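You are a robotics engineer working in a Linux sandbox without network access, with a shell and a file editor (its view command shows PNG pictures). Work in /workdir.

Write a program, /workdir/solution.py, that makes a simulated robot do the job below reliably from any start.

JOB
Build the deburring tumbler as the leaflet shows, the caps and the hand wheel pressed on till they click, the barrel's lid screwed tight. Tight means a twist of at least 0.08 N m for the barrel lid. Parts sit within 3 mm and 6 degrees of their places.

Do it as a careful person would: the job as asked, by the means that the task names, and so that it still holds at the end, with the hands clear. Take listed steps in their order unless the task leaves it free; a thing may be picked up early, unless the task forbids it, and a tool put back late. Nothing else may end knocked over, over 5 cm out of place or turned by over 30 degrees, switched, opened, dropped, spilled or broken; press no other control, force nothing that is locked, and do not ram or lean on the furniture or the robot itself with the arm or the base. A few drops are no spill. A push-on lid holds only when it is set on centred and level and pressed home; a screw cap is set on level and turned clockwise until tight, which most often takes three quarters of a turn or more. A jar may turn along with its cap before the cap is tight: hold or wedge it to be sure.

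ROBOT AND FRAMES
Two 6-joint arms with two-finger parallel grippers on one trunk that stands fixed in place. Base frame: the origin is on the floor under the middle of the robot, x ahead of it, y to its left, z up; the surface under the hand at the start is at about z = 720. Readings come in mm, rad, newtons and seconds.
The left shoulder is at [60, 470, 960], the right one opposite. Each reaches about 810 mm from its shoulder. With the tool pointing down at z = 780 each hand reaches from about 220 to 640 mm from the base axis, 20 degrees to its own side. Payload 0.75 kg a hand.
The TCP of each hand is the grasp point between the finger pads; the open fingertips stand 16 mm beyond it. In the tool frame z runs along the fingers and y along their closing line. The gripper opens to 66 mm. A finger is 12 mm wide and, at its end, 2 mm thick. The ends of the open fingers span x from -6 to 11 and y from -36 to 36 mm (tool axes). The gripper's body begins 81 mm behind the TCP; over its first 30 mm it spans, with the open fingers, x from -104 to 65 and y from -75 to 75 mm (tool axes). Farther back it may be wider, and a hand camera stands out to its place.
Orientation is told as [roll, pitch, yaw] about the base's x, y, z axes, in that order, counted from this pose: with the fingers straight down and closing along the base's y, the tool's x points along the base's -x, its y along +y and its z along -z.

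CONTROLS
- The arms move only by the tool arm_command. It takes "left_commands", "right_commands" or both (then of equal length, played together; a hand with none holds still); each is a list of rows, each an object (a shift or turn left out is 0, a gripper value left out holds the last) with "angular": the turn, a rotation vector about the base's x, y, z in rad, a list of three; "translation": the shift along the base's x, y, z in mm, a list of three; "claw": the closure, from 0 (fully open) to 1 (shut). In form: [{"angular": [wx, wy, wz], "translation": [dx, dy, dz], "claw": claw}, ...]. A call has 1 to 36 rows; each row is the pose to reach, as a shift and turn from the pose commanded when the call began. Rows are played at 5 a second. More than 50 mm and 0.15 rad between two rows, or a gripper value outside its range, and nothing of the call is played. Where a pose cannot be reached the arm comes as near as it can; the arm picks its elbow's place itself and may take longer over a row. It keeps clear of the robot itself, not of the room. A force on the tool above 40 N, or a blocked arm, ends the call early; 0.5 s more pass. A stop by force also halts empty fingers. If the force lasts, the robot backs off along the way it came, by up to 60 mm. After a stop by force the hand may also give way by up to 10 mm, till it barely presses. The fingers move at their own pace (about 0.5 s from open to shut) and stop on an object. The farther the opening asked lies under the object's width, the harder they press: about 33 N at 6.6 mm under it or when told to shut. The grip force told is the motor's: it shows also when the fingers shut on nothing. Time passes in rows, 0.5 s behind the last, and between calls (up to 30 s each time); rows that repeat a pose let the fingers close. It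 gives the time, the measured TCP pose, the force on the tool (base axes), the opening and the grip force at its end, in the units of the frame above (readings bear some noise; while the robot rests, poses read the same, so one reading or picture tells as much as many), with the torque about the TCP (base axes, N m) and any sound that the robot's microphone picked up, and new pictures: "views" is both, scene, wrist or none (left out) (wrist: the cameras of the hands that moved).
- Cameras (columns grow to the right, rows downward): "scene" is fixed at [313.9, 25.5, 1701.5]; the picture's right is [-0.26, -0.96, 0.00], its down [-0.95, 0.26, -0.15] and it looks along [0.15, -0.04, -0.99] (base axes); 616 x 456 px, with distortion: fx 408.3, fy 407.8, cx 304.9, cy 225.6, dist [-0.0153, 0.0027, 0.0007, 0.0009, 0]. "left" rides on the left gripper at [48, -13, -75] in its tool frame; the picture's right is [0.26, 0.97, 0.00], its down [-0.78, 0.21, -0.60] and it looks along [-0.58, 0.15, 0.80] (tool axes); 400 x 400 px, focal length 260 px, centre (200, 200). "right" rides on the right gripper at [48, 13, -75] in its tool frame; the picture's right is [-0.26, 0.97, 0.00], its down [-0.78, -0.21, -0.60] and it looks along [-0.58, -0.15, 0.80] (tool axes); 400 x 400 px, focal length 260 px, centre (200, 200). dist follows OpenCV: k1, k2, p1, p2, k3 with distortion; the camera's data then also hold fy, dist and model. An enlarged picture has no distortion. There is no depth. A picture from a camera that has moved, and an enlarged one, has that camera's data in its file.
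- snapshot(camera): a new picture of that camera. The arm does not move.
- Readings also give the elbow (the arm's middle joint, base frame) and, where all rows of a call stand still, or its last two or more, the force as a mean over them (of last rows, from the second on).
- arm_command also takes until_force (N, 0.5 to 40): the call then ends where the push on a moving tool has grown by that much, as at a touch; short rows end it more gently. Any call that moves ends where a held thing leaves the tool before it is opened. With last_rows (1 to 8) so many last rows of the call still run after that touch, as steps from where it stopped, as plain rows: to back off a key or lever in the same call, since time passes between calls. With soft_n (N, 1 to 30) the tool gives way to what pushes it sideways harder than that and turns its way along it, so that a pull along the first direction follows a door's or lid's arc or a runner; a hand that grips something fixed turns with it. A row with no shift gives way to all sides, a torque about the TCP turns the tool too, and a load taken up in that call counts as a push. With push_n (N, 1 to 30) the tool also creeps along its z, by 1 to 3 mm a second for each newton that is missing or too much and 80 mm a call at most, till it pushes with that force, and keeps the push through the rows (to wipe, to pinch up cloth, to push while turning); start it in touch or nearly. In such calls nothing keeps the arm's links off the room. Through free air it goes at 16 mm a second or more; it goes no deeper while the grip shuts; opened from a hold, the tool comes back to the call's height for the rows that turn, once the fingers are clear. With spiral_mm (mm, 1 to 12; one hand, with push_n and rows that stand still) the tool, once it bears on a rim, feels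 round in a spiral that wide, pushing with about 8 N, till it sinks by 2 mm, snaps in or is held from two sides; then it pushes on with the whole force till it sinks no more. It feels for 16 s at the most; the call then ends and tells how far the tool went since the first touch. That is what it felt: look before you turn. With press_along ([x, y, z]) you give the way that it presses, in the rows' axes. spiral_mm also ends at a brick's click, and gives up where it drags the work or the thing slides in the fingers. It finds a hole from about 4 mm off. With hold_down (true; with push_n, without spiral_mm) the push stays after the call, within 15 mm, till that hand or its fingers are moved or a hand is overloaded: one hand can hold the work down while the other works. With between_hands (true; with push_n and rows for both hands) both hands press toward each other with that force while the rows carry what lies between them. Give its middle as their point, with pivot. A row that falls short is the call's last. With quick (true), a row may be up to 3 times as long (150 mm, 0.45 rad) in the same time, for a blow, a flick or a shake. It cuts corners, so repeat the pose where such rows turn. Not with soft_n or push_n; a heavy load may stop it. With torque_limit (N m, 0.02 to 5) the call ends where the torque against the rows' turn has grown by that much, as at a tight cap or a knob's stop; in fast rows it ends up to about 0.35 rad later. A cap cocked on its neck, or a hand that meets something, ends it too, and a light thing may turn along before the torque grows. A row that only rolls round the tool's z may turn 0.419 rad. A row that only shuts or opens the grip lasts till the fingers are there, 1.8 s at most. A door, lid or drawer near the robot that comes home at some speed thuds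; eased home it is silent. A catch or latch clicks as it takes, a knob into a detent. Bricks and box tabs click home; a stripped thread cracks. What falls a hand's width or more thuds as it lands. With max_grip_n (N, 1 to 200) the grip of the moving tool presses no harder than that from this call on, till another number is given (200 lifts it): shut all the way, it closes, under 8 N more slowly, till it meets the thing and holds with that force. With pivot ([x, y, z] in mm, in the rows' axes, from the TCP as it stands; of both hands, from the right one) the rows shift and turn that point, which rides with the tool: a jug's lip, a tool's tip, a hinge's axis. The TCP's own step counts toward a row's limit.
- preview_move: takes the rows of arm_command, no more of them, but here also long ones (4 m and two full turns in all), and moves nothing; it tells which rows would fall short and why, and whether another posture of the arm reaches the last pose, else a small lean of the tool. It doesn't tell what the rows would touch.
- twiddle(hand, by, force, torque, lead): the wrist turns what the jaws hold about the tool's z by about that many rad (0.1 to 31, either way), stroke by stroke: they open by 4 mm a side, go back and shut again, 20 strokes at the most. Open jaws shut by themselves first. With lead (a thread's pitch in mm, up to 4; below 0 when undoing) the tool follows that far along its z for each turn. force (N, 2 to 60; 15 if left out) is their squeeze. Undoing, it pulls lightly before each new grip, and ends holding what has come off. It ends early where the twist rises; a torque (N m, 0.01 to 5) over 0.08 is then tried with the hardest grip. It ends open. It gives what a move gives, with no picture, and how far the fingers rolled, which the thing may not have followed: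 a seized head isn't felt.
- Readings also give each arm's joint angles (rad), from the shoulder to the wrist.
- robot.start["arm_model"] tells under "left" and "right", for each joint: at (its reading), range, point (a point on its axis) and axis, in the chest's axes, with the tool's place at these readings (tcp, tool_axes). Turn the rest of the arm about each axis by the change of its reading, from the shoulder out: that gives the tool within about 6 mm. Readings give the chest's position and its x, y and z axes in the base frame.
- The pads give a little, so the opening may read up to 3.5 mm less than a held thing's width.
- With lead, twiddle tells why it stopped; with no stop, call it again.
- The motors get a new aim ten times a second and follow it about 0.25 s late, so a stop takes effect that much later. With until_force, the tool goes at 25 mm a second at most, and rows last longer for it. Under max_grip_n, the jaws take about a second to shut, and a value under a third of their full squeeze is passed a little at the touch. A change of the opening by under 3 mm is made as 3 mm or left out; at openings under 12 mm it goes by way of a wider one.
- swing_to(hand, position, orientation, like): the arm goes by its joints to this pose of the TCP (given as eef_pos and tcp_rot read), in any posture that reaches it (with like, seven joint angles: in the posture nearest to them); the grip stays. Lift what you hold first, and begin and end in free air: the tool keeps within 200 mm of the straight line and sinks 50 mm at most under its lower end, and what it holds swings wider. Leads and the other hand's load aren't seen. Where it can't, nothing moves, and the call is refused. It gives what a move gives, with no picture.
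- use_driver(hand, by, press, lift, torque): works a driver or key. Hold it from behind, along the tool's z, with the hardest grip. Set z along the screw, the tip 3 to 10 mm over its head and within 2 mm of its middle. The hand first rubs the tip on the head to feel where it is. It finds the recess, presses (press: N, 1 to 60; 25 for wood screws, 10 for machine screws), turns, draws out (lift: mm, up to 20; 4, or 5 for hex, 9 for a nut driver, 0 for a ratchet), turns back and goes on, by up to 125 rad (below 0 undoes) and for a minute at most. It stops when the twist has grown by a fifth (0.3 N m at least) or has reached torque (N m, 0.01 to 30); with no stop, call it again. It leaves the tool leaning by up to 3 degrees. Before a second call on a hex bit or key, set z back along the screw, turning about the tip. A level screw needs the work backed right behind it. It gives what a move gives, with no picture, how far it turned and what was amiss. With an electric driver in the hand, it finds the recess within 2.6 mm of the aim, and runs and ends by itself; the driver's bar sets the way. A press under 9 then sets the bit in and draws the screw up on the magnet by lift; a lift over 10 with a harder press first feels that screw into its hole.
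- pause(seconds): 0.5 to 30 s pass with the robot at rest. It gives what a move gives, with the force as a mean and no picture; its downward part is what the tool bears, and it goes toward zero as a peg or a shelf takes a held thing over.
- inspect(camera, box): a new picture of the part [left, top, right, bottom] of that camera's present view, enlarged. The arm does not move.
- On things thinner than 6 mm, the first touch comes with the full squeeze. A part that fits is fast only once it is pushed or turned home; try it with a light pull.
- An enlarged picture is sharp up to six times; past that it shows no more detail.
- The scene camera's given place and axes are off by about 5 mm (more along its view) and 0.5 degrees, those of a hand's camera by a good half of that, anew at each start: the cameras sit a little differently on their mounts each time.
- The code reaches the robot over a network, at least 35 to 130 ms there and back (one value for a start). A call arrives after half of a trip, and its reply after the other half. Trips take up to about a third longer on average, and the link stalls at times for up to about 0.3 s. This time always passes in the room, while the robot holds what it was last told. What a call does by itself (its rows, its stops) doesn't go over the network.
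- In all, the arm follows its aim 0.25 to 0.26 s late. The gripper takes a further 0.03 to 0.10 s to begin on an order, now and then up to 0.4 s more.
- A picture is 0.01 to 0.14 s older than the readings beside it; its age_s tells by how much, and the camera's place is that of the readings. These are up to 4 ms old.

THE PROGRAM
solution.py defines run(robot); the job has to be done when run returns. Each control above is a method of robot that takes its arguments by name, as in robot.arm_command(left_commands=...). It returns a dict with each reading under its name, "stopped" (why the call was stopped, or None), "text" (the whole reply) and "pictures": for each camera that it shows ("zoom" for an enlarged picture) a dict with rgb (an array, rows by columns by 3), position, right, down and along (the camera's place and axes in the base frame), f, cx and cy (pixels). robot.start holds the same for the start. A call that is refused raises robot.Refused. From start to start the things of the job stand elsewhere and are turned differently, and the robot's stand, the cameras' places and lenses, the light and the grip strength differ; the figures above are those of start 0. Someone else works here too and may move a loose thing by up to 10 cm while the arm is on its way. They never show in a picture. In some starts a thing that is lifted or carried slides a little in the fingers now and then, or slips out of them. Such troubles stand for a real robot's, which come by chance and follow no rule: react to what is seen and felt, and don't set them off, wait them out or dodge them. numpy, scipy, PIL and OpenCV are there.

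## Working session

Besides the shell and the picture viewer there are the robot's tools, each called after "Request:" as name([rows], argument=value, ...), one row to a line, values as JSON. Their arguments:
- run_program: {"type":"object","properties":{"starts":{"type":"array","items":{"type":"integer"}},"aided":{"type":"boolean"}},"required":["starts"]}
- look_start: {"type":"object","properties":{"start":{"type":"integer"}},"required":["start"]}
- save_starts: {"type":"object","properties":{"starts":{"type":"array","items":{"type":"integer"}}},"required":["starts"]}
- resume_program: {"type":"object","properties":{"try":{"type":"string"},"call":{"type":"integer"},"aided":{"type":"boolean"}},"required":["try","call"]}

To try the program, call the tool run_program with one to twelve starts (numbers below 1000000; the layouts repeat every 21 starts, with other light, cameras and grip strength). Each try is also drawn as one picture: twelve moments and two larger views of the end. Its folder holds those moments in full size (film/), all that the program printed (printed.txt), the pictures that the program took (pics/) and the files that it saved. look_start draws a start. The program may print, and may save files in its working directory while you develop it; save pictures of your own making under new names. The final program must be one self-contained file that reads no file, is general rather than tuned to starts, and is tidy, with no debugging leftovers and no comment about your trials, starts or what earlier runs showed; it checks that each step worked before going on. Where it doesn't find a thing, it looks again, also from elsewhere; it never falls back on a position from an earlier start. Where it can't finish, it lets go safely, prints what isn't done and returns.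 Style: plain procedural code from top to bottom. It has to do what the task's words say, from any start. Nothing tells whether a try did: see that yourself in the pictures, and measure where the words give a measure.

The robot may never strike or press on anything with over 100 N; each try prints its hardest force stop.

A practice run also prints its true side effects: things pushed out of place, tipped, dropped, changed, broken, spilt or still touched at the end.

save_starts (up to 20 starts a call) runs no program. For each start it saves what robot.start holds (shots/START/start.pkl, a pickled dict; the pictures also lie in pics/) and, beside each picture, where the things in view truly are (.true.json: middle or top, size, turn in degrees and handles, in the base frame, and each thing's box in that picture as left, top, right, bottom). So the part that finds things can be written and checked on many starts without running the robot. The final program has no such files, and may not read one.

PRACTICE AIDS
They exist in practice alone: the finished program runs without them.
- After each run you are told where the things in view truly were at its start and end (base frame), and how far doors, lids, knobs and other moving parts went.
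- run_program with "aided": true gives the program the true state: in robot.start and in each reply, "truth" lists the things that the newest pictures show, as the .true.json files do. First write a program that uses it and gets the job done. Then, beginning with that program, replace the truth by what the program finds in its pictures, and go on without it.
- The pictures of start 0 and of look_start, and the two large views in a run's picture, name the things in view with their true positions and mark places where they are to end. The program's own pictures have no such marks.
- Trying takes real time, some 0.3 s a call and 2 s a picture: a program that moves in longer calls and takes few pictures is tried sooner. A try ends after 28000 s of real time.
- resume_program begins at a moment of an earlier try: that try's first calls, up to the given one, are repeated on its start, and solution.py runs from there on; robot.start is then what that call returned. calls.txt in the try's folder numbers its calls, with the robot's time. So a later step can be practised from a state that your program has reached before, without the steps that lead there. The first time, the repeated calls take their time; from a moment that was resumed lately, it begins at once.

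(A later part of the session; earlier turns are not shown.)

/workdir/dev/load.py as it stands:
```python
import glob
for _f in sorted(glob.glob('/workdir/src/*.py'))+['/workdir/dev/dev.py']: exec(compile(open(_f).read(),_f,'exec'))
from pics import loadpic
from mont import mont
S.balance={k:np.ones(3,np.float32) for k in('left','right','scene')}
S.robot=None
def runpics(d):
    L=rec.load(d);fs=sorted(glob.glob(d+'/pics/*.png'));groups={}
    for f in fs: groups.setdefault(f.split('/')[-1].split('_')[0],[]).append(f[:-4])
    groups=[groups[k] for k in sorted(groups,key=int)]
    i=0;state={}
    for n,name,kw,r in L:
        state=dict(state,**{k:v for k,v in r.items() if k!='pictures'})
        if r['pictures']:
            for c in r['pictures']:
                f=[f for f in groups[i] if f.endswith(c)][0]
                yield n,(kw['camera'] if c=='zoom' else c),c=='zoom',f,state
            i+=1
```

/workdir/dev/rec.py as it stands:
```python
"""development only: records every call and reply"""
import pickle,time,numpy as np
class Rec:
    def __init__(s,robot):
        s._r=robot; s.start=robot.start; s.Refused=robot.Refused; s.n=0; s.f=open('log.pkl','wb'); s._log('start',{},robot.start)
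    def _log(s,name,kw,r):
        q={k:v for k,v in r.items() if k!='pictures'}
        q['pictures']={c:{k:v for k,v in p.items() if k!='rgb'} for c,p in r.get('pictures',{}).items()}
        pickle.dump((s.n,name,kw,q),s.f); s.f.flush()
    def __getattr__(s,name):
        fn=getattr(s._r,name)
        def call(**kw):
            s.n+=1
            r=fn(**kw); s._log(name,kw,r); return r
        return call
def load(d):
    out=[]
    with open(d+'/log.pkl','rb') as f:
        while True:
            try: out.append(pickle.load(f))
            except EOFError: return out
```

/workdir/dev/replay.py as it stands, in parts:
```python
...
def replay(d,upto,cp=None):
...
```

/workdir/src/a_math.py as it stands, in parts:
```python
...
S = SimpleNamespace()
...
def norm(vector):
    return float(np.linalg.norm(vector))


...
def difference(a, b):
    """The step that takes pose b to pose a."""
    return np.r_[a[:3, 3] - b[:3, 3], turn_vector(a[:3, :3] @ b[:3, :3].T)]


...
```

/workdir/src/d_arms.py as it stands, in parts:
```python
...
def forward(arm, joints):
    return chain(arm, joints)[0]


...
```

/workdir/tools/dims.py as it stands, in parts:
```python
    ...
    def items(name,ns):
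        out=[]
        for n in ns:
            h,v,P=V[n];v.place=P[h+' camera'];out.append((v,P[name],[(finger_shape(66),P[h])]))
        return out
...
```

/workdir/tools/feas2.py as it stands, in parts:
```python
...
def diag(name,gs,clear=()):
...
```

```bash
cd /workdir; cat > tools/slides.py <<'E'
"""true motion of held things in the tool frame"""
import sys,glob;sys.path.insert(0,'/workdir/dev')
import rec,numpy as np
from scipy.spatial.transform import Rotation as R
np.set_printoptions(suppress=True,precision=1,linewidth=200)
F=np.diag([-1.,1,-1])
for d in sorted(sum([glob.glob('/workdir/runs/'+a+'*') for a in sys.argv[1:]],[])):
    try: L=rec.load(d)
    except Exception: continue
    st={};held={'left':None,'right':None};k=0
    for n,name,kw,q in L:
        st.update(q)
        if name!='arm_command': continue
        for h in held:
            if h+'_grip_force' not in q: continue
            g=q[h+'_grip_force']>8
            T=[t for t in q.get('truth') or [] if t['name'] not in('tumbler base','leaflet')]
            if not g: held[h]=None;continue
            if not T: continue
            p=np.array(q[h+'_eef_pos']);M=R.from_euler('xyz',q[h+'_tcp_rot']).as_matrix()@F
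            if held[h] is None:
                t=min(T,key=lambda t:np.linalg.norm(np.array(t['centre'])-p-M[:,2]*15));k+=1
                held[h]=dict(name=t['name'],t0=q['clock'],v=M.T@(t['centre']-p),k=k,n=0);continue
            H=held[h];c=[t for t in T if t['name']==H['name']]
            if not c: continue
            t=min(c,key=lambda t:np.linalg.norm(np.array(t['centre'])-p-M@H['v']));v=M.T@(t['centre']-p);H['n']+=1
            if np.linalg.norm(v-H['v'])>3.5 and H['n']<6: print(d[14:],'grip',H['k'],'call',n,'+',H['n'],h,H['name'],f"t+{q['clock']-H['t0']:.1f}",'moved',v-H['v'],'down',-M[2].round(2),'tilt',t['tilt'],'w',q[h+'_grip_width'])
            H['v']=v
    print(d[14:],'grips',k)
E
python3 tools/slides.py 03
```

```text
030_start5 grip 3 call 562 + 2 right tumbler barrel t+4.5 moved [19.3 -5.3 15.6] down [ 0.3 -0.5  0.8] tilt 89 w 55.4
030_start5 grip 4 call 570 + 2 right tumbler barrel t+4.8 moved [18.4 -4.8 15.1] down [ 0.3 -0.5  0.8] tilt 90 w 55.4
030_start5 grip 5 call 578 + 2 right tumbler barrel t+5.1 moved [18.9 -5.3 15.4] down [ 0.3 -0.5  0.8] tilt 90 w 55.2
030_start5 grip 6 call 586 + 2 right tumbler barrel t+5.1 moved [18.4 -4.7 14.3] down [ 0.3 -0.5  0.8] tilt 90 w 55.4
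030_start5 grip 7 call 593 + 1 right tumbler barrel t+3.4 moved [18.3 -4.4 14.8] down [ 0.3 -0.5  0.8] tilt 90 w 55.4
030_start5 grip 8 call 600 + 1 right tumbler barrel t+3.4 moved [18.4 -5.  14.6] down [ 0.3 -0.5  0.8] tilt 90 w 55.4
030_start5 grip 9 call 607 + 1 right tumbler barrel t+3.4 moved [17.9 -4.6 15.7] down [ 0.3 -0.5  0.8] tilt 90 w 55.5
030_start5 grip 10 call 614 + 1 right tumbler barrel t+3.5 moved [18.7 -5.  15.4] down [ 0.3 -0.5  0.8] tilt 90 w 55.5
030_start5 grip 11 call 621 + 1 right tumbler barrel t+3.4 moved [18.  -4.6 15.1] down [ 0.3 -0.5  0.8] tilt 89 w 55.7
030_start5 grips 14
031_start5 grips 2
032_start5 grip 3 call 595 + 1 right tumbler barrel t+3.0 moved [18.8 -4.4 14.3] down [ 0.3 -0.5  0.8] tilt 89 w 55.4
032_start5 grip 4 call 601 + 1 right tumbler barrel t+3.0 moved [18.2 -4.5 14.7] down [ 0.3 -0.5  0.8] tilt 90 w 55.5
032_start5 grip 5 call 607 + 1 right tumbler barrel t+3.0 moved [19.2 -4.8 15. ] down [ 0.3 -0.5  0.8] tilt 90 w 55.7
032_start5 grip 6 call 613 + 1 right tumbler barrel t+3.1 moved [19.1 -4.2 14.7] down [ 0.3 -0.5  0.8] tilt 90 w 55.7
032_start5 grip 7 call 619 + 1 right tumbler barrel t+3.0 moved [18.6 -4.7 15.3] down [ 0.3 -0.5  0.8] tilt 90 w 55.4
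032_start5 grip 8 call 625 + 1 right tumbler barrel t+3.0 moved [18.1 -5.9 14.9] down [ 0.3 -0.5  0.8] tilt 90 w 55.4
032_start5 grip 9 call 631 + 1 right tumbler barrel t+3.0 moved [19.5 -4.6 15.3] down [ 0.3 -0.4  0.8] tilt 90 w 55.4
032_start5 grip 10 call 637 + 1 right tumbler barrel t+3.0 moved [13.2 -4.8  1.1] down [ 0.3 -0.5  0.8] tilt 97 w 52.2
032_start5 grip 11 call 643 + 1 right tumbler barrel t+3.5 moved [12.6 -4.2  2.7] down [ 0.3 -0.5  0.8] tilt 100 w 51.0
032_start5 grip 12 call 649 + 1 right tumbler barrel t+3.5 moved [13.1 -4.6  5.7] down [ 0.3 -0.5  0.8] tilt 100 w 51.2
032_start5 grip 13 call 655 + 1 right tumbler barrel t+3.5 moved [11.5 -4.4  1.5] down [ 0.3 -0.5  0.8] tilt 104 w 49.0
032_start5 grip 14 call 661 + 1 right idle roller t+3.5 moved [  7.1 -35.8 -12.9] down [ 0.3 -0.5  0.8] tilt 90 w 48.8
032_start5 grip 15 call 667 + 1 right tumbler barrel t+3.5 moved [10.5 -4.6  2.6] down [ 0.3 -0.5  0.8] tilt 105 w 48.8
032_start5 grip 16 call 673 + 1 right tumbler barrel t+3.5 moved [ 9.8 -4.3  4.4] down [ 0.3 -0.5  0.8] tilt 106 w 48.8
032_start5 grip 17 call 679 + 1 right idle roller t+3.5 moved [ 10.1 -42.  -11.6] down [ 0.3 -0.5  0.8] tilt 90 w 49.0
032_start5 grip 18 call 685 + 1 right idle roller t+3.6 moved [ 10.3 -40.2 -13.8] down [ 0.3 -0.5  0.8] tilt 90 w 48.6
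032_start5 grip 19 call 691 + 1 right idle roller t+3.5 moved [  9.  -40.  -13.6] down [ 0.3 -0.5  0.8] tilt 90 w 48.3
032_start5 grip 20 call 697 + 1 right idle roller t+3.4 moved [ 14.2 -30.5  -4.6] down [ 0.3 -0.5  0.8] tilt 90 w 48.0
032_start5 grips 20
033_start0 grips 0
033_start1 grips 0
033_start2 grips 0
033_start3 grips 0
033_start4 grips 0
033_start5 grips 0
033_start6 grips 0
033_start7 grips 0
033_start8 grips 0
033_start9 grips 0
034_start0 grips 1
034_start6 grip 3 call 136 + 2 right bearing block t+6.2 moved [-7.9 -6.2  0.7] down [ 0.6 -0.   0.8] tilt 1 w 23.1
034_start6 grips 3
035_start0 grip 8 call 226 + 2 right bearing block t+4.5 moved [ 1.  -3.3  1.9] down [ 0.3 -0.1  0.9] tilt 8 w 23.2
035_start0 grips 9
035_start3 grip 3 call 111 + 2 left bearing block t+4.8 moved [-0.   6.3 -1. ] down [0.4 0.  0.9] tilt 0 w 14.8
035_start3 grip 5 call 155 + 2 left bearing block t+3.7 moved [ 5.1  2.5 -2.6] down [0.4 0.  0.9] tilt 1 w 15.2
035_start3 grip 7 call 200 + 2 left bearing block t+4.6 moved [-0.7  9.2 -1.5] down [0.4 0.1 0.9] tilt 1 w 14.8
035_start3 grips 9
035_start6 grip 2 call 99 + 2 right bearing block t+6.0 moved [-9.7 -6.4 -1.3] down [ 0.6 -0.   0.8] tilt 1 w 23.1
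035_start6 grip 4 call 156 + 2 left bearing block t+4.9 moved [ 1.4  6.2 -0.1] down [ 0.5 -0.   0.8] tilt 0 w 14.7
035_start6 grip 7 call 228 + 2 left bearing block t+3.9 moved [1.3 4.8 0.8] down [ 0.4 -0.   0.9] tilt 0 w 14.7
035_start6 grip 10 call 295 + 2 right idle roller t+9.4 moved [-4.3  5.2 -0.3] down [0.1 0.  1. ] tilt 98 w 17.0
035_start6 grip 12 call 357 + 2 right bearing cap t+5.3 moved [5.  2.1 0.3] down [0.3 0.2 0.9] tilt 14 w 29.2
035_start6 grip 14 call 413 + 2 right bearing cap t+4.5 moved [0.5 4.7 0.4] down [ 0.3 -0.2  0.9] tilt 14 w 29.2
035_start6 grips 14
035_start9 grip 1 call 64 + 2 right chip pan t+4.2 moved [-5.4 -2.6 28.9] down [-0.1  0.   1. ] tilt 0 w 0.0
035_start9 grips 1
036_start0 grip 12 call 414 + 2 right bearing cap t+8.7 moved [-9.2  8.6 -2.4] down [0.4 0.2 0.9] tilt 14 w 29.1
036_start0 grip 14 call 484 + 2 right bearing cap t+9.2 moved [-2.4  4.6 -1. ] down [ 0.3 -0.3  0.9] tilt 14 w 29.1
036_start0 grip 16 call 545 + 2 right hand wheel t+7.3 moved [-3.5  4.3 -6.5] down [ 0.8 -0.   0.6] tilt 80 w 38.4
036_start0 grip 17 call 605 + 2 right hand wheel t+7.2 moved [-4.2  3.6 -6.2] down [ 0.8 -0.   0.6] tilt 80 w 38.8
036_start0 grips 20
036_start1 grips 1
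036_start3 grip 3 call 131 + 2 left bearing block t+4.8 moved [ 0.1  5.8 -2.3] down [0.4 0.1 0.9] tilt 0 w 15.2
036_start3 grip 5 call 175 + 2 left bearing block t+3.8 moved [ 5.5  2.6 -2. ] down [0.4 0.1 0.9] tilt 1 w 14.8
036_start3 grip 7 call 223 + 2 left bearing block t+4.4 moved [-0.2  8.8 -0.9] down [0.4 0.  0.9] tilt 1 w 14.8
036_start3 grip 11 call 315 + 2 right bearing cap t+5.3 moved [ 2.2  4.7 -0.5] down [ 0.3 -0.2  0.9] tilt 14 w 29.3
036_start3 grip 12 call 348 + 2 right bearing cap t+8.2 moved [ 3.  -6.2  2.7] down [0.4 0.2 0.9] tilt 14 w 29.3
036_start3 grip 13 call 381 + 2 right bearing cap t+4.8 moved [-2.   3.2 -1.3] down [ 0.2 -0.2  0.9] tilt 14 w 29.3
036_start3 grip 15 call 445 + 2 right hand wheel t+7.3 moved [-0.9 -7.3 -0. ] down [ 0.9 -0.1  0.5] tilt 79 w 39.1
036_start3 grip 17 call 495 + 2 right tumbler barrel t+6.3 moved [-0.4  5.5 -2.1] down [0.1 0.  1. ] tilt 70 w 55.1
036_start3 grip 19 call 541 + 2 left barrel lid t+7.0 moved [-14.3 -16.6  -5.5] down [-0.3  0.7  0.7] tilt 89 w 31.9
036_start3 grips 20
036_start4 grip 1 call 82 + 1 right chip pan t+2.2 moved [ 2.7 13.7 30. ] down [ 0.  -0.1  1. ] tilt 0 w 0.0
036_start4 grip 3 call 157 + 2 left bearing block t+3.9 moved [-2.4 -1.9  3.4] down [0.3 0.1 0.9] tilt 0 w 14.8
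036_start4 grip 4 call 197 + 2 left bearing block t+3.9 moved [-1.5 -1.5  6. ] down [0.5 0.1 0.9] tilt 1 w 14.8
036_start4 grip 4 call 201 + 5 left bearing block t+9.1 moved [ 3.6  0.7 -4. ] down [0.4 0.1 0.9] tilt 0 w 14.8
036_start4 grip 7 call 278 + 2 left bearing block t+5.1 moved [ -4.1 -10.   -6.5] down [0.5 0.1 0.9] tilt 0 w 14.8
036_start4 grip 15 call 461 + 2 right bearing cap t+6.7 moved [ 2.5 -4.6  3.8] down [ 0.4 -0.3  0.9] tilt 14 w 29.1
036_start4 grip 16 call 505 + 2 right bearing cap t+9.1 moved [-3.1 -2.8 -0.3] down [0.4 0.2 0.9] tilt 14 w 29.1
036_start4 grip 18 call 585 + 2 right bearing cap t+3.8 moved [-4.  -0.4 -1.2] down [0.2 0.2 0.9] tilt 14 w 29.1
036_start4 grip 19 call 624 + 2 right hand wheel t+7.7 moved [ 0.9 20.8  5.5] down [0.9 0.  0.5] tilt 79 w 38.5
036_start4 grip 21 call 681 + 2 left tumbler barrel t+5.1 moved [-1.5 -4.7  2.1] down [0.8 0.1 0.5] tilt 0 w 54.9
036_start4 grip 22 call 705 + 2 right tumbler barrel t+4.1 moved [675.1 591.7 454.8] down [0.9 0.  0.3] tilt 74 w 0.0
036_start4 grip 22 call 706 + 3 right tumbler barrel t+5.1 moved [ 46.9 359.6   9.2] down [0.9 0.  0.3] tilt 90 w 0.0
036_start4 grip 22 call 707 + 4 right tumbler barrel t+6.0 moved [ 11.2  67.  -34.4] down [0.9 0.  0.3] tilt 90 w 0.0
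036_start4 grips 22
036_start6 grip 2 call 101 + 2 right bearing block t+6.1 moved [-10.1  -7.3  -1.2] down [ 0.6 -0.   0.8] tilt 1 w 23.1
036_start6 grip 4 call 168 + 2 left bearing block t+5.0 moved [ 1.   6.  -0.3] down [ 0.5 -0.   0.8] tilt 0 w 15.1
036_start6 grip 7 call 238 + 2 left bearing block t+3.9 moved [0.4 4.1 0.4] down [ 0.4 -0.   0.9] tilt 1 w 14.7
036_start6 grip 8 call 257 + 1 right bearing block t+1.3 moved [ 5.2  0.5 11.3] down [ 0.5 -0.   0.9] tilt 6 w 22.9
036_start6 grip 14 call 465 + 2 right bearing cap t+5.5 moved [4.5 1.4 0.1] down [0.3 0.2 0.9] tilt 14 w 29.2
036_start6 grip 16 call 539 + 2 right bearing cap t+4.7 moved [-0.   4.7  0.7] down [ 0.3 -0.2  0.9] tilt 14 w 29.2
036_start6 grip 17 call 569 + 2 right bearing cap t+4.2 moved [-3.3 -4.2  1.2] down [0.2 0.2 0.9] tilt 14 w 29.2
036_start6 grip 18 call 605 + 2 right hand wheel t+8.3 moved [1.4 4.  3.6] down [ 0.7 -0.   0.7] tilt 80 w 38.9
036_start6 grip 21 call 670 + 2 right tumbler barrel t+6.1 moved [-4.1 -6.7 -4.3] down [ 0.2 -0.   1. ] tilt 70 w 54.8
036_start6 grip 23 call 719 + 2 left barrel lid t+7.0 moved [-16.3 -30.9  -4.2] down [-0.2  0.7  0.7] tilt 90 w 31.7
036_start6 grip 37 call 843 + 2 right tumbler barrel t+3.5 moved [-1.6  2.  -6. ] down [ 0.3 -0.1  0.9] tilt 92 w 52.5
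036_start6 grip 38 call 850 + 1 right tumbler barrel t+1.7 moved [-1.   3.2 -5.3] down [0.3 0.1 0.9] tilt 92 w 52.3
036_start6 grips 38
036_start9 grip 2 call 88 + 2 right bearing block t+5.7 moved [-1.7 -2.5  2.4] down [0.8 0.  0.7] tilt 1 w 23.1
036_start9 grip 3 call 128 + 2 right bearing block t+5.6 moved [-0.7 -3.2  2.4] down [ 0.8 -0.   0.7] tilt 0 w 23.1
036_start9 grip 6 call 191 + 2 right bearing block t+4.5 moved [ 0.5 -4.1  0.7] down [ 0.2 -0.1  1. ] tilt 7 w 23.1
036_start9 grip 14 call 371 + 2 right bearing cap t+9.5 moved [-3.7  3.7  1.2] down [ 0.4 -0.3  0.9] tilt 14 w 29.1
036_start9 grip 15 call 400 + 2 right bearing cap t+5.3 moved [-4.6 -2.9 -1.2] down [0.3 0.2 0.9] tilt 14 w 29.1
036_start9 grip 16 call 432 + 2 right bearing cap t+8.4 moved [ 4.5  5.3 -4.8] down [0.3 0.  0.9] tilt 0 w 21.1
036_start9 grip 17 call 451 + 2 right bearing cap t+4.2 moved [ 4.6 -1.3  1.4] down [ 0.3 -0.3  0.9] tilt 14 w 29.1
036_start9 grip 18 call 484 + 2 right bearing cap t+4.4 moved [ 0.3  3.2 -3.9] down [0.2 0.2 1. ] tilt 14 w 29.1
036_start9 grip 19 call 518 + 2 right hand wheel t+8.1 moved [-1.6 15.3 -5.7] down [0.8 0.  0.7] tilt 80 w 38.9
036_start9 grip 22 call 585 + 2 right tumbler barrel t+6.1 moved [  1.7 -12.2   3.4] down [ 0.2 -0.   1. ] tilt 70 w 54.9
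036_start9 grip 24 call 628 + 2 left barrel lid t+7.3 moved [ 1.2 18.9  3.3] down [-0.3  0.7  0.7] tilt 89 w 31.8
036_start9 grip 26 call 651 + 2 right tumbler barrel t+3.6 moved [ 2.6 -1.7  3.4] down [ 0.3 -0.1  0.9] tilt 90 w 55.4
036_start9 grip 26 call 652 + 3 right tumbler barrel t+5.4 moved [ 3.1 -2.8  1.8] down [ 0.3 -0.4  0.9] tilt 90 w 55.4
036_start9 grip 27 call 659 + 2 right tumbler barrel t+3.5 moved [ 2.3 -1.3  2.9] down [ 0.3 -0.1  0.9] tilt 90 w 55.4
036_start9 grip 27 call 660 + 3 right tumbler barrel t+5.3 moved [ 2.8 -2.2  2.7] down [ 0.3 -0.4  0.9] tilt 91 w 55.4
036_start9 grip 28 call 666 + 1 right tumbler barrel t+1.8 moved [ 2.  -1.2  3. ] down [0.3 0.1 0.9] tilt 90 w 55.3
036_start9 grip 28 call 668 + 3 right tumbler barrel t+5.5 moved [ 3.1 -2.1  2.4] down [ 0.3 -0.4  0.9] tilt 90 w 55.3
036_start9 grip 29 call 674 + 1 right tumbler barrel t+1.7 moved [ 1.5 -1.3  3.3] down [0.3 0.1 0.9] tilt 90 w 55.3
036_start9 grip 29 call 675 + 2 right tumbler barrel t+3.5 moved [ 2.6 -1.7  2.7] down [ 0.3 -0.1  0.9] tilt 90 w 55.3
036_start9 grip 29 call 676 + 3 right tumbler barrel t+5.3 moved [ 3.  -2.6  2.2] down [ 0.3 -0.4  0.9] tilt 90 w 55.3
036_start9 grip 30 call 682 + 1 right tumbler barrel t+1.7 moved [ 2.2 -1.3  3.1] down [0.3 0.1 0.9] tilt 90 w 55.3
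036_start9 grip 30 call 684 + 3 right tumbler barrel t+5.3 moved [ 3.2 -2.6  3.3] down [ 0.3 -0.4  0.9] tilt 90 w 55.3
036_start9 grip 31 call 690 + 1 right tumbler barrel t+1.8 moved [ 2.5 -0.7  2.6] down [0.3 0.1 0.9] tilt 90 w 55.3
036_start9 grip 31 call 691 + 2 right tumbler barrel t+3.5 moved [ 2.4 -2.9  3. ] down [ 0.3 -0.1  0.9] tilt 90 w 55.3
036_start9 grip 31 call 692 + 3 right tumbler barrel t+5.3 moved [ 3.  -1.7  2.2] down [ 0.3 -0.4  0.9] tilt 90 w 55.3
036_start9 grip 32 call 698 + 1 right tumbler barrel t+1.7 moved [ 2.1 -1.9  2.7] down [0.3 0.1 0.9] tilt 90 w 55.3
036_start9 grip 32 call 699 + 2 right tumbler barrel t+3.5 moved [ 3.2 -1.6  2.5] down [ 0.3 -0.1  0.9] tilt 90 w 55.3
036_start9 grip 32 call 700 + 3 right tumbler barrel t+5.3 moved [ 2.4 -2.9  2.4] down [ 0.3 -0.4  0.9] tilt 90 w 55.3
036_start9 grip 33 call 706 + 1 right tumbler barrel t+1.8 moved [ 1.5 -0.7  3.1] down [0.3 0.1 0.9] tilt 90 w 55.3
036_start9 grip 33 call 707 + 2 right tumbler barrel t+3.7 moved [ 3.1 -2.8  2.2] down [ 0.3 -0.1  0.9] tilt 90 w 55.3
036_start9 grip 33 call 708 + 3 right tumbler barrel t+5.5 moved [ 2.  -2.6  2.5] down [ 0.3 -0.4  0.9] tilt 90 w 55.3
036_start9 grip 34 call 714 + 1 right tumbler barrel t+1.8 moved [ 2.1 -1.7  2.9] down [0.3 0.1 0.9] tilt 90 w 55.3
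036_start9 grip 34 call 715 + 2 right tumbler barrel t+3.5 moved [ 2.6 -2.4  3. ] down [ 0.3 -0.1  0.9] tilt 90 w 55.3
036_start9 grip 34 call 716 + 3 right tumbler barrel t+5.3 moved [ 2.9 -1.6  2.5] down [ 0.3 -0.4  0.9] tilt 90 w 55.3
036_start9 grip 35 call 722 + 1 right tumbler barrel t+1.7 moved [ 2.5 -0.9  2.6] down [0.3 0.1 0.9] tilt 90 w 55.4
036_start9 grip 35 call 723 + 2 right tumbler barrel t+3.5 moved [ 2.2 -3.   3.2] down [ 0.3 -0.1  0.9] tilt 90 w 55.4
036_start9 grip 35 call 724 + 3 right tumbler barrel t+5.3 moved [ 3.1 -1.4  2.4] down [ 0.3 -0.4  0.9] tilt 90 w 55.4
036_start9 grip 36 call 731 + 2 right tumbler barrel t+3.8 moved [ 3.4 -1.8  2.1] down [ 0.3 -0.1  0.9] tilt 91 w 55.4
036_start9 grip 36 call 732 + 3 right tumbler barrel t+5.6 moved [ 2.4 -2.4  3.3] down [ 0.3 -0.4  0.9] tilt 91 w 55.4
036_start9 grip 37 call 738 + 1 right tumbler barrel t+1.8 moved [ 2.2 -0.9  2.8] down [0.3 0.1 0.9] tilt 90 w 55.4
036_start9 grip 37 call 739 + 2 right tumbler barrel t+3.5 moved [ 2.8 -2.1  2.4] down [ 0.3 -0.1  0.9] tilt 90 w 55.4
036_start9 grip 37 call 740 + 3 right tumbler barrel t+5.3 moved [ 2.6 -2.   2.4] down [ 0.3 -0.4  0.9] tilt 90 w 55.4
036_start9 grip 38 call 746 + 1 right tumbler barrel t+1.8 moved [ 1.6 -1.3  3. ] down [0.3 0.1 0.9] tilt 90 w 55.4
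036_start9 grip 38 call 747 + 2 right tumbler barrel t+3.5 moved [ 3.1 -2.5  3.4] down [ 0.3 -0.1  0.9] tilt 91 w 55.4
036_start9 grips 38
```

```bash
cd /workdir; export OMP_NUM_THREADS=1 OPENBLAS_NUM_THREADS=1; grep -v " obs " runs/036_start6/dev.txt | awk -F'[][]' '($2>=256 && $2<=290)' | cut -c1-170; echo;  grep -v " obs " runs/036_start3/dev.txt | awk -F'[][]' '($2>=535 && $2<=592)' | cut -c1-170; python3 - <<'E'
import sys;sys.path.insert(0,'dev')
import rec,numpy as np
for d,a,b,h in (('036_start6',283,289,'right'),('036_start3',587,593,'left')):
    L=rec.load('runs/'+d)
    for n,name,kw,q in L:
        if a<=n<=b: print(n,name,q.get('clock'),q.get(h+'_eef_pos'),q.get(h+'_joint angles'),len(kw.get(h+'_commands',[])))
E
```

```text
[258]   fits block 2 [0.38, 0.92]
[258] hold block 2 True [ 3.69 -0.12 11.84  0.04 -5.65 -0.07]
[261]   fits block 2 [0.88, 0.87, 0.86]
[261] hold block 2 True [ 3.88 -0.19 12.12  0.06 -5.37 -0.11]
[266] hover [ 2.11 -2.45 12.34]
[267] guide [2.3, -2.5, 9] (0, 0, 0) -> [ 1.88 -2.57  9.92] [-21.66   3.26  -3.  ]
[268] guide [2.3, -2.5, 8] [0, 0, -3] -> [ 2.53 -2.42  9.62] [18.4  -2.44  3.8 ]
[269] guide [-2.3, 1.5, 7] [-1, 2.5, -3.5] -> [-3.96  0.94  7.07] [16.72 -5.42  6.9 ]
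[270] guide [-1.15, 1, 3] [0, 1, -3.5] -> [-4.2   1.    7.18] [-19.59   1.23   2.  ]
[270] FIT FAILED block 2
[275]   fits block 2 [0.62, 0.7, 0.81]
[275] hold block 2 True [ 9.23 -0.07  8.8  -0.04  3.51  0.01]
[280] hover [ 1.39 -2.22 14.08]
[281] guide [2.3, -2.5, 9] (0, 0, 0) -> [ 1.66 -1.98 10.01] [ 9.98 -1.85  0.8 ]
[282] guide [2.3, -2.5, 8] [0, 0, -3] -> [ 1.42 -2.68  8.49] [-1.56  0.27  8.2 ]
[283] guide [-2.3, 1.5, 7] [-1, 2.5, -3.5] -> [-3.2   0.32  6.58] [16.09 -6.34  7.4 ]
[284] guide [-1.15, 1, 3] [0, 1, -3.5] -> [-3.48  0.48  7.3 ] [-15.78   1.25   0.4 ]
[284] FIT FAILED block 2
[287] TROUBLE row 5 steps farther than a row can; nothing moved

[540]   fits lid [0.78, 0.88]
[540] hold lid True [ 1.96  0.02 -1.39 -0.01  0.17  0.04]
[543]   fits lid [0.84, 0.84, 0.86]
[543] hold lid True [ 1.98  0.03 -1.29 -0.03  0.63  0.07]
[548] hover [-20.88  -0.49   3.15]
[556] grip [0.28 0.14 0.03]
[557] seat [-0.39  0.32  0.86]
[558] mouth [-55.04  -0.28  78.82]
[559] guide [-5.   -1.77  1.77] (0, 0, 0) -> [-5.59 -2.47  1.53] [-0.95 13.64 -6.6 ]
[560] poise [-5.07 -1.93  1.82]
[561] guide [ 3.   -1.77  1.77] [1. 0. 0.] -> [-2.78 -0.48  2.16] [ -0.69 -10.47   3.5 ]
[562] guide [ 3.    1.06 -1.06] [ 2.    2.12 -2.12] -> [-2.24  1.34 -1.3 ] [ -3.15 -17.05   7.  ]
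[563] guide [ 7.    0.35 -0.35] [3. 0. 0.] -> [1.11 0.51 1.02] [ -2.38 -12.45   5.2 ]
[564] guide [7. 0. 0.] [3. 0. 0.] -> [1.02 0.37 1.38] [-3.89  2.33 -2.1 ]
[565] guide [-8. -0. -0.] (0, 0, 0) -> [-8.88  0.58  0.56] [ 1.49 -4.59  2.6 ]
[566] mouth [-56.22   0.62  83.25]
[567] guide [-5.   -1.77  1.77] (0, 0, 0) -> [-5.78 -1.95  2.1 ] [-1.16 17.39 -7.2 ]
[567] poise [-5.78 -1.95  2.1 ]
[568] guide [ 3.   -1.77  1.77] [1. 0. 0.] -> [-1.88 -0.87  2.46] [-1.69 -5.38  3.  ]
[569] guide [ 3.    1.06 -1.06] [ 2.    2.12 -2.12] -> [-2.04 -0.2  -5.2 ] [ -2.31 -14.22   4.1 ]
[570] guide [ 7.    0.35 -0.35] [3. 0. 0.] -> [ 1.32 -0.57 -2.67] [ -2.45 -13.93   3.1 ]
[571] guide [7. 0. 0.] [3. 0. 0.] -> [ 1.48 -1.17 -2.38] [-5.05 15.33 -6.  ]
[572] guide [-8. -0. -0.] (0, 0, 0) -> [-7.83  0.09  0.13] [  1.29 -12.3    3.7 ]
[573] mouth [-57.01   0.63  85.75]
[574] guide [-5.   -1.77  1.77] (0, 0, 0) -> [-5.94 -1.4   1.6 ] [-0.8 16.9 -5.2]
[579] poise [-6.02 -0.79  3.68]
[580] guide [ 3.   -1.77  1.77] [1. 0. 0.] -> [-2.06 -2.06  0.23] [-1.4  -5.94  0.7 ]
[581] guide [ 3.    1.06 -1.06] [ 2.    2.12 -2.12] -> [-2.08  0.51 -4.31] [ -2.24 -13.58   3.8 ]
[582] guide [ 7.    0.35 -0.35] [3. 0. 0.] -> [ 1.7  -0.26 -2.25] [ -3.59 -11.81   2.5 ]
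[583] guide [7. 0. 0.] [3. 0. 0.] -> [ 1.67 -0.75 -1.44] [-3.91 12.23 -5.1 ]
[584] guide [-8. -0. -0.] (0, 0, 0) -> [-7.39  0.22  0.03] [ 0.64 -5.16  2.4 ]
[588] FIT FAILED lid
[591] TROUBLE row 6 steps farther than a row can; nothing moved
283 arm_command 342.4 [568.0, -69.1, 795.1] [0.625, 0.99, 0.0, 0.916, 0.19, 0.829, -0.23] 7
284 arm_command 344.8 [564.6, -70.0, 796.4] [0.637, 0.934, 0.0, 1.04, 0.169, 0.702, -0.236] 9
285 arm_command 345.7 [564.2, -70.1, 796.5] [0.637, 0.934, 0.0, 1.04, 0.169, 0.702, -0.241] 2
286 arm_command 346.9 [563.6, -69.6, 808.4] [0.637, 0.918, 0.0, 1.025, 0.169, 0.742, -0.237] 3
288 arm_command 348.0 [564.0, -69.6, 809.4] [0.637, 0.918, 0.0, 1.023, 0.168, 0.742, -0.237] 0
289 arm_command 349.0 [564.8, -69.7, 811.4] [0.637, 0.915, 0.0, 1.023, 0.164, 0.742, -0.23] 0
587 arm_command 773.2 [542.7, -53.0, 813.5] [0.735, 1.07, 0.0, 0.871, 0.738, 0.504, 0.953] 0
588 arm_command 777.1 [542.8, -52.8, 813.1] [0.733, 1.072, 0.0, 0.871, 0.738, 0.504, 0.953] 0
589 arm_command 778.2 [543.3, -53.4, 815.2] [0.733, 1.07, 0.0, 0.864, 0.731, 0.51, 0.958] 3
590 arm_command 779.6 [554.1, -42.7, 814.6] [0.707, 1.077, 0.0, 0.855, 0.757, 0.527, 0.918] 4
592 arm_command 780.9 [553.8, -43.1, 815.6] [0.707, 1.077, 0.0, 0.852, 0.756, 0.532, 0.92] 3
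593 arm_command 782.3 [552.2, -37.0, 835.0] [0.702, 1.018, 0.0, 0.902, 0.745, 0.545, 0.927] 4
```

```bash
cd /workdir; export OMP_NUM_THREADS=1 OPENBLAS_NUM_THREADS=1; cat > tools/tr.py <<'E'
"""truth of some things in the base's frame over some calls"""
import sys;sys.path.insert(0,'/workdir/dev')
import rec,numpy as np
np.set_printoptions(suppress=True,precision=1,linewidth=200)
d,a,b=sys.argv[1],int(sys.argv[2]),int(sys.argv[3]);names=sys.argv[4:]
c,s=np.cos(np.radians(-135)),np.sin(np.radians(-135));M=np.array([[c,s,0],[-s,c,0],[0,0,1]]);last=None
for n,name,kw,q in rec.load('/workdir/runs/'+d):
    if a<=n<=b:
        o=' | '.join(f"{t['name'].split()[-1] if 'roller' not in t['name'] else t['name'][:5]} {M@(np.array(t['centre'])-[491,-110,720])} y{t['yaw']} t{t['tilt']}" for t in q.get('truth') or [] if any(t['name'].endswith(x) or t['name'].startswith(x+' r') for x in names))
        if o!=last: print(n,name[:4],o,*[l for l in q['text'].split('\n') if l.startswith('heard')])
        last=o
E
python3 tools/tr.py 036_start3 546 590 barrel lid; echo; python3 tools/tr.py 036_start9 630 650 barrel lid; grep -v " obs " runs/036_start9/dev.txt | awk -F'[][]' '($2>=630 && $2<=650)' | cut -c1-170;
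```

```text
546 arm_ barrel [-4.9  0.7 77. ] y135.0 t90 | lid [-72.1   2.8  76. ] y136.0 t89
547 arm_ barrel [-4.2  0.  77. ] y135.0 t90 | lid [-72.8   2.1  77. ] y136.0 t88
548 arm_ barrel [-4.9  0.7 77. ] y135.0 t90 | lid [-72.1   2.8  77. ] y136.0 t89
554 arm_ barrel [-4.9  0.7 77. ] y135.0 t90 | lid [-72.8   2.1  77. ] y136.0 t89
557 arm_ barrel [-5.7  0.  79. ] y135.0 t90 | lid [-72.8   2.1  77. ] y136.0 t89
559 arm_ barrel [-6.4  0.7 80. ] y135.0 t90 | lid [-67.9  -1.4  79. ] y142.0 t82
560 arm_ barrel [-7.1  0.  81. ] y135.0 t90 | lid [-67.9   0.   80. ] y143.0 t82
561 arm_ barrel [-6.4  0.7 81. ] y135.0 t90 | lid [-65.8   0.7  80. ] y143.0 t81
562 arm_ barrel [-6.4  2.1 81. ] y135.0 t90 | lid [-65.1   2.8  76. ] y143.0 t82
563 arm_ barrel [-6.4  2.1 82. ] y135.0 t90 | lid [-62.2   2.8  76. ] y136.0 t88
564 arm_ barrel [-6.4  2.1 82. ] y135.0 t90 | lid [-62.2   2.8  77. ] y136.0 t89
565 arm_ barrel [-7.1  1.4 83. ] y135.0 t90 | lid [-72.8   3.5  76. ] y136.0 t89
567 arm_ barrel [-7.1  1.4 84. ] y135.0 t90 | lid [-69.3   0.   84. ] y142.0 t82
568 arm_ barrel [-7.1  1.4 84. ] y134.0 t89 | lid [-65.8   0.7  85. ] y142.0 t81
569 arm_ barrel [-7.8  2.1 84. ] y135.0 t90 | lid [-66.5   1.4  77. ] y143.0 t82
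570 arm_ barrel [-7.1  2.8 84. ] y135.0 t90 | lid [-63.6   2.8  77. ] y136.0 t88
571 arm_ barrel [-7.1  1.4 84. ] y135.0 t90 | lid [-63.6   1.4  77. ] y136.0 t89
572 arm_ barrel [-7.8  2.1 85. ] y134.0 t89 | lid [-72.8   3.5  80. ] y136.0 t89
574 arm_ barrel [-8.5  1.4 85. ] y134.0 t89 | lid [-70.7   0.   86. ] y142.0 t82
575 arm_ barrel [-8.5  1.4 85. ] y134.0 t89 | lid [-70.    0.7  86. ] y142.0 t82
576 arm_ barrel [-8.5  1.4 86. ] y134.0 t89 | lid [-71.4   0.7  86. ] y142.0 t82
578 arm_ barrel [-8.5  1.4 86. ] y134.0 t89 | lid [-70.7   1.4  88. ] y142.0 t82
580 arm_ barrel [-8.5  1.4 86. ] y134.0 t89 | lid [-67.2  -0.7  85. ] y143.0 t82
581 arm_ barrel [-7.8  3.5 86. ] y134.0 t89 | lid [-67.2   2.1  81. ] y143.0 t82
582 arm_ barrel [-7.1  2.8 86. ] y134.0 t89 | lid [-63.6   2.8  80. ] y136.0 t88
583 arm_ barrel [-7.8  2.1 86. ] y134.0 t89 | lid [-63.6   2.8  81. ] y136.0 t88
584 arm_ barrel [-7.8  2.1 86. ] y134.0 t89 | lid [-72.8   3.5  82. ] y136.0 t89
586 arm_ barrel [-7.8 -0.7 78. ] y135.0 t89 | lid [-72.8   3.5  82. ] y136.0 t89
588 arm_ barrel [-7.8 -0.7 78. ] y135.0 t89 | lid [-73.5   4.2  81. ] y136.0 t89
589 arm_ barrel [-7.8 -0.7 78. ] y135.0 t89 | lid [-73.5   4.2  83. ] y136.0 t89
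590 arm_ barrel [-7.8 -0.7 78. ] y135.0 t89 | lid [-88.4   4.9  83. ] y135.0 t89

630 snap barrel [-6.4 -0.7 77. ] y-45.0 t90 | lid [-71.4  -2.1  79. ] y137.0 t89
631 arm_ barrel [-6.4 -0.7 77. ] y-45.0 t90 | lid [-71.4  -0.7  78. ] y136.0 t89
638 arm_ barrel [-5.7  0.  77. ] y-44.0 t90 | lid [-71.4  -0.7  78. ] y136.0 t89
640 arm_ barrel [-5.7  0.  78. ] y-44.0 t90 | lid [-69.3  -2.8  79. ] y141.0 t82
641 arm_ barrel [-4.9  0.7 78. ] y-45.0 t90 | lid [-59.4  -1.4  80. ] y142.0 t82
642 arm_ barrel [-4.9  2.1 78. ] y-45.0 t90 | lid [-57.3   0.7  79. ] y142.0 t82
643 arm_ barrel [-4.2  1.4 78. ] y-45.0 t90 | lid [-53.    2.1  78. ] y135.0 t90
644 arm_ barrel [-4.2  1.4 78. ] y-45.0 t90 | lid [-53.7   1.4  78. ] y135.0 t90
645 arm_ barrel [-3.5  0.7 78. ] y-45.0 t90 | lid [-53.    0.7  78. ] y135.0 t90
648 arm_ barrel [-3.5  0.7 78. ] y-45.0 t90 | lid [-52.3   1.4  79. ] y135.0 t90
650 arm_ barrel [-4.2  1.4 79. ] y-44.0 t90 | lid [-53.    2.1  79. ] y135.0 t90
[630]   fits lid [0.81, 0.82, 0.81]
[630] hold lid True [-0.2  -0.   -0.12  0.01  1.24 -0.02]
[631] hover [-20.22  -1.5    0.98]
[637] grip [-1.13 -0.1  -0.03]
[638] seat [-0.67  0.03 -0.31]
[639] mouth [-55.23  -0.57  77.58]
[640] guide [-5.   -1.77  1.77] (0, 0, 0) -> [-5.43 -1.9   1.12] [-1.11 10.26 -5.7 ]
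[640] poise [-5.43 -1.9   1.12]
[641] guide [ 3.   -1.77  1.77] [1. 0. 0.] -> [ 4.7  -1.2   2.81] [-0.94 -1.9   0.8 ]
[642] guide [ 3.    1.06 -1.06] [ 2.    2.12 -2.12] -> [6.32 2.11 0.97] [ -2.19 -15.47   7.6 ]
[643] guide [ 7.    0.35 -0.35] [3. 0. 0.] -> [10.79  1.16  1.92] [-1.92 -8.75  3.7 ]
[644] guide [7. 0. 0.] [3. 0. 0.] -> [10.86  0.47  2.16] [-3.67 16.3  -4.9 ]
[646] height 89.64901344340034 [ 2.19 -0.57  1.13]
[650] twist 0.08247018520812154 -0.10547937641151446 13.3
```

```bash
cd /workdir; export OMP_NUM_THREADS=1 OPENBLAS_NUM_THREADS=1; cat > /tmp/t1.py <<'E'
exec(open('/workdir/dev/replay.py').read())
r=replay('/workdir/runs/036_start6',286,'cp_04block_226.pkl')
arm=S.arms['right'];print(S.robot.n,arm.joints,arm.aim,arm.in_step)
E
ls runs/036_start6/cp_04*; python3 /tmp/t1.py 2>&1 | tail -n 5
```

```text
runs/036_start6/cp_04block_226.pkl
runs/036_start6/cp_04block_313.pkl
286 [ 0.64  0.92  1.02  0.17  0.74 -0.24] [ 0.64  0.87  1.02  0.16  0.74 -0.23] True
```

```bash
cd /workdir; export OMP_NUM_THREADS=1 OPENBLAS_NUM_THREADS=1; cat > /tmp/t1.py <<'E'
exec(open('/workdir/dev/replay.py').read())
_c=command
def command(aims,claw=None,**o):
    for h,p in aims.items():
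        P=[forward(S.arms[h],q) for q in [S.arms[h].aim,*p]];d=np.array([difference(b,a) for a,b in zip(P,P[1:])])
        a,b=np.linalg.norm(d[:,:3],axis=1),np.linalg.norm(d[:,3:],axis=1)
        if a.max()>45 or b.max()>.13: print(S.robot.n,a,b*100,np.array(p)*100,S.arms[h].aim*100,file=sys.stderr)
    return _c(aims,claw,**o)
r=replay('/workdir/runs/036_start6',286,'cp_04block_226.pkl')
E
python3 /tmp/t1.py 2>&1 | tail -n 25; python3 tools/tr.py 036_start6 820 858 barrel lid;  grep -v " obs " runs/036_start6/dev.txt | awk -F'[][]' '($2>=805 && $2<=862)' | grep -v fits| cut -c1-130;
```

```text
286 [ 3.63 19.83 32.75 17.24 51.29 19.68  9.84] [0.62 2.99 3.98 3.84 9.14 3.01 1.5 ] [[ 63.7   86.4  101.69  16.67  73.81 -23.62]
 [ 63.7   83.43 101.64  16.67  73.84 -23.62]
 [ 63.36  79.3   99.8   17.22  75.92 -23.36]
 [ 62.72  78.58  94.44  18.44  84.98 -21.86]
 [ 62.58  86.79  93.2   18.7   87.12 -21.51]
 [ 62.58  89.78  93.19  18.7   87.14 -21.51]
 [ 62.58  91.28  93.2   18.7   87.15 -21.51]] [ 63.7   86.97 101.7   16.15  73.51 -22.93]
820 arm_ barrel [-2.8  2.8 87. ] y134.0 t90 | lid [-49.5   4.2  86. ] y133.0 t90
821 arm_ barrel [-3.5  3.5 87. ] y134.0 t90 | lid [-49.5   4.2  87. ] y133.0 t90
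823 arm_ barrel [-3.5  3.5 87. ] y134.0 t90 | lid [-49.5   4.2  87. ] y134.0 t90
824 arm_ barrel [-2.8  2.8 87. ] y134.0 t90 | lid [-48.1   4.2  87. ] y133.0 t90
825 arm_ barrel [-2.1  2.1 87. ] y133.0 t90 | lid [-48.1   4.2  87. ] y133.0 t90
826 arm_ barrel [-2.8  2.8 87. ] y134.0 t91 | lid [-48.1   4.2  86. ] y134.0 t91
827 arm_ barrel [-2.1  3.5 87. ] y134.0 t91 | lid [-46.7   4.2  87. ] y134.0 t91
828 arm_ barrel [-2.1  3.5 87. ] y134.0 t91 | lid [-48.1   4.2  87. ] y134.0 t91
832 arm_ barrel [-2.1  3.5 87. ] y134.0 t91 | lid [-47.4   3.5  87. ] y134.0 t91
833 arm_ barrel [-2.1  2.1 86. ] y133.0 t90 | lid [-47.4   3.5  86. ] y133.0 t90
834 arm_ barrel [-2.1  2.1 87. ] y133.0 t91 | lid [-47.4   3.5  86. ] y133.0 t91
835 arm_ barrel [-2.8  2.8 87. ] y133.0 t91 | lid [-47.4   3.5  86. ] y133.0 t91
836 arm_ barrel [-2.8  2.8 87. ] y132.0 t91 | lid [-47.4   3.5  86. ] y134.0 t91
839 arm_ barrel [-2.8  2.8 87. ] y132.0 t91 | lid [-48.1   4.2  86. ] y134.0 t91
840 arm_ barrel [-2.1  3.5 87. ] y132.0 t91 | lid [-46.7   4.2  87. ] y134.0 t91
841 arm_ barrel [-2.1  2.1 87. ] y133.0 t90 | lid [-47.4   3.5  87. ] y133.0 t90
842 arm_ barrel [-2.8  2.8 87. ] y130.0 t91 | lid [-47.4   3.5  86. ] y133.0 t91
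843 arm_ barrel [-0.7  3.5 89. ] y123.0 t92 | lid [-45.3   4.2  87. ] y133.0 t92
844 arm_ barrel [-1.4  4.2 90. ] y121.0 t92 | lid [-46.7   4.2  88. ] y134.0 t92
845 arm_ barrel [-2.1  3.5 89. ] y127.0 t91 | lid [-47.4   4.9  88. ] y133.0 t91
848 arm_ barrel [-2.1  3.5 89. ] y128.0 t91 | lid [-47.4   4.9  88. ] y133.0 t91
849 arm_ barrel [-2.8  2.8 88. ] y130.0 t90 | lid [-48.1   4.2  88. ] y133.0 t91
850 arm_ barrel [-1.4  2.8 89. ] y123.0 t92 | lid [-46.7   4.2  88. ] y133.0 t92
851 arm_ barrel [-1.4  2.8 89. ] y127.0 t91 | lid [-46.7   4.2  88. ] y133.0 t91
854 arm_ barrel [-2.1  0.7 80. ] y125.0 t92 | lid [-47.4   2.1  78. ] y133.0 t92
855 arm_ barrel [-2.8  0.  79. ] y124.0 t93 | lid [-48.1   0.   77. ] y134.0 t93
[806] height 86.29975688197953 [ 1.52  1.23 10.35]
[810] twist 0.10752423990441881 -0.08531130387096868 12.1
[811] twist 0.18301596413913143 -0.15601210867543971 11.9
[812] twist 0.1972252114722611 -0.10647406206491168 12.1
[814] height 85.9852722458679 [ 0.8   1.11 10.64]
[818] twist 0.05560265791328189 -0.13463979971158058 12.0
[819] twist 0.10535278083793065 -0.07819018093318811 11.7
[820] twist 0.16198022801892303 -0.0856033667389717 11.9
[822] height 85.66759169991424 [ 0.96  1.07 10.48]
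[826] twist 0.07648223520631828 -0.19801248479928904 11.7
[827] twist 0.17553676341639657 -0.18378040805983886 11.8
[828] twist 0.23964977778435403 -0.1908875683357889 11.7
[830] height 85.29536643555778 [ 1.95  1.67 10.86]
[834] twist 0.05050692497975431 -0.09945448932111188 11.6
[835] twist 0.15450355790889386 -0.19141834425568127 12.4
[836] twist 0.324723630641143 -0.24820197437032754 12.1
[838] height 84.87166708281622 [ 1.58  1.25 10.46]
[842] twist 0.192153578151242 -0.2057748875412004 12.5
[843] twist 0.3107518253199396 -0.3250461357912027 12.7
[844] twist 0.3808507490988592 -0.3098451924317667 11.8
[846] height 84.58043668730544 [ 1.51  2.25 12.65]
[850] twist 0.5028178079705852 -0.4168639543626538 12.5
[852] final height 84.51344928757673
[856] done lid TRUE barrel lid [-48.1   0.   77. ] yaw 134.0 tilt 93 base [491.0, -110.0, 730.0] -135.0
[861] in place pan None 0.0 [ 0. -0. 10.  0.  0.  0.]
[861] in place block 1 None 0.0 [ 72. -21.  10.   0.   0.   0.]
[861] in place block 4 None 0.0 [72. 21. 10.  0.  0.  0.]
[861] in place block 3 None 0.0 [-72. -21.  10.   0.   0.   0.]
[861] in place block 2 None 0.0 [-72.  21.  10.   0.   0.   0.]
[861] in place idle 0.6787513518155736 0.15 [   0.43   20.93   47.42 -127.34   -0.24 -127.  ]
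[861] in place cap 4 0.9848615109077391 0.11 [-72.29  21.05  47.04   0.2   -0.29  -0.14]
[861] in place drive 0.480390983542656 1.02 [  -0.91  -21.47   48.22 -133.1    -1.46 -119.84]
[861] in place cap 2 0.8776068289851492 0.14 [-71.92 -21.39  46.95   0.21  -0.19  -0.15]
[861] in place cap 3 0.7800030894602912 0.14 [71.8  21.37 47.1   0.    0.2  -0.  ]
[861] in place cap 1 0.8780048509312609 0.61 [ 72.69 -21.69  46.43  -3.49  -1.21  -0.89]
[861] in place wheel 0.8794065861294199 0.19 [ 91.42 -21.35  47.24   0.11  89.48  -0.11]
[861] in place barrel 0.9189060365958625 0.57 [ 44.92   0.02  79.43   0.07 -91.36   0.07]
[861] in place lid 0.7655735713638494 0.76 [-40.46   0.08  77.61  35.7  -86.63 -34.9 ]
[862] survey [] [('drive', '[  -0.96  -21.48   48.19 -133.25   -1.37 -119.58]')]
[862] checkpoint 05drive_862
[862] TROUBLE no grip takes the drive to its place
```

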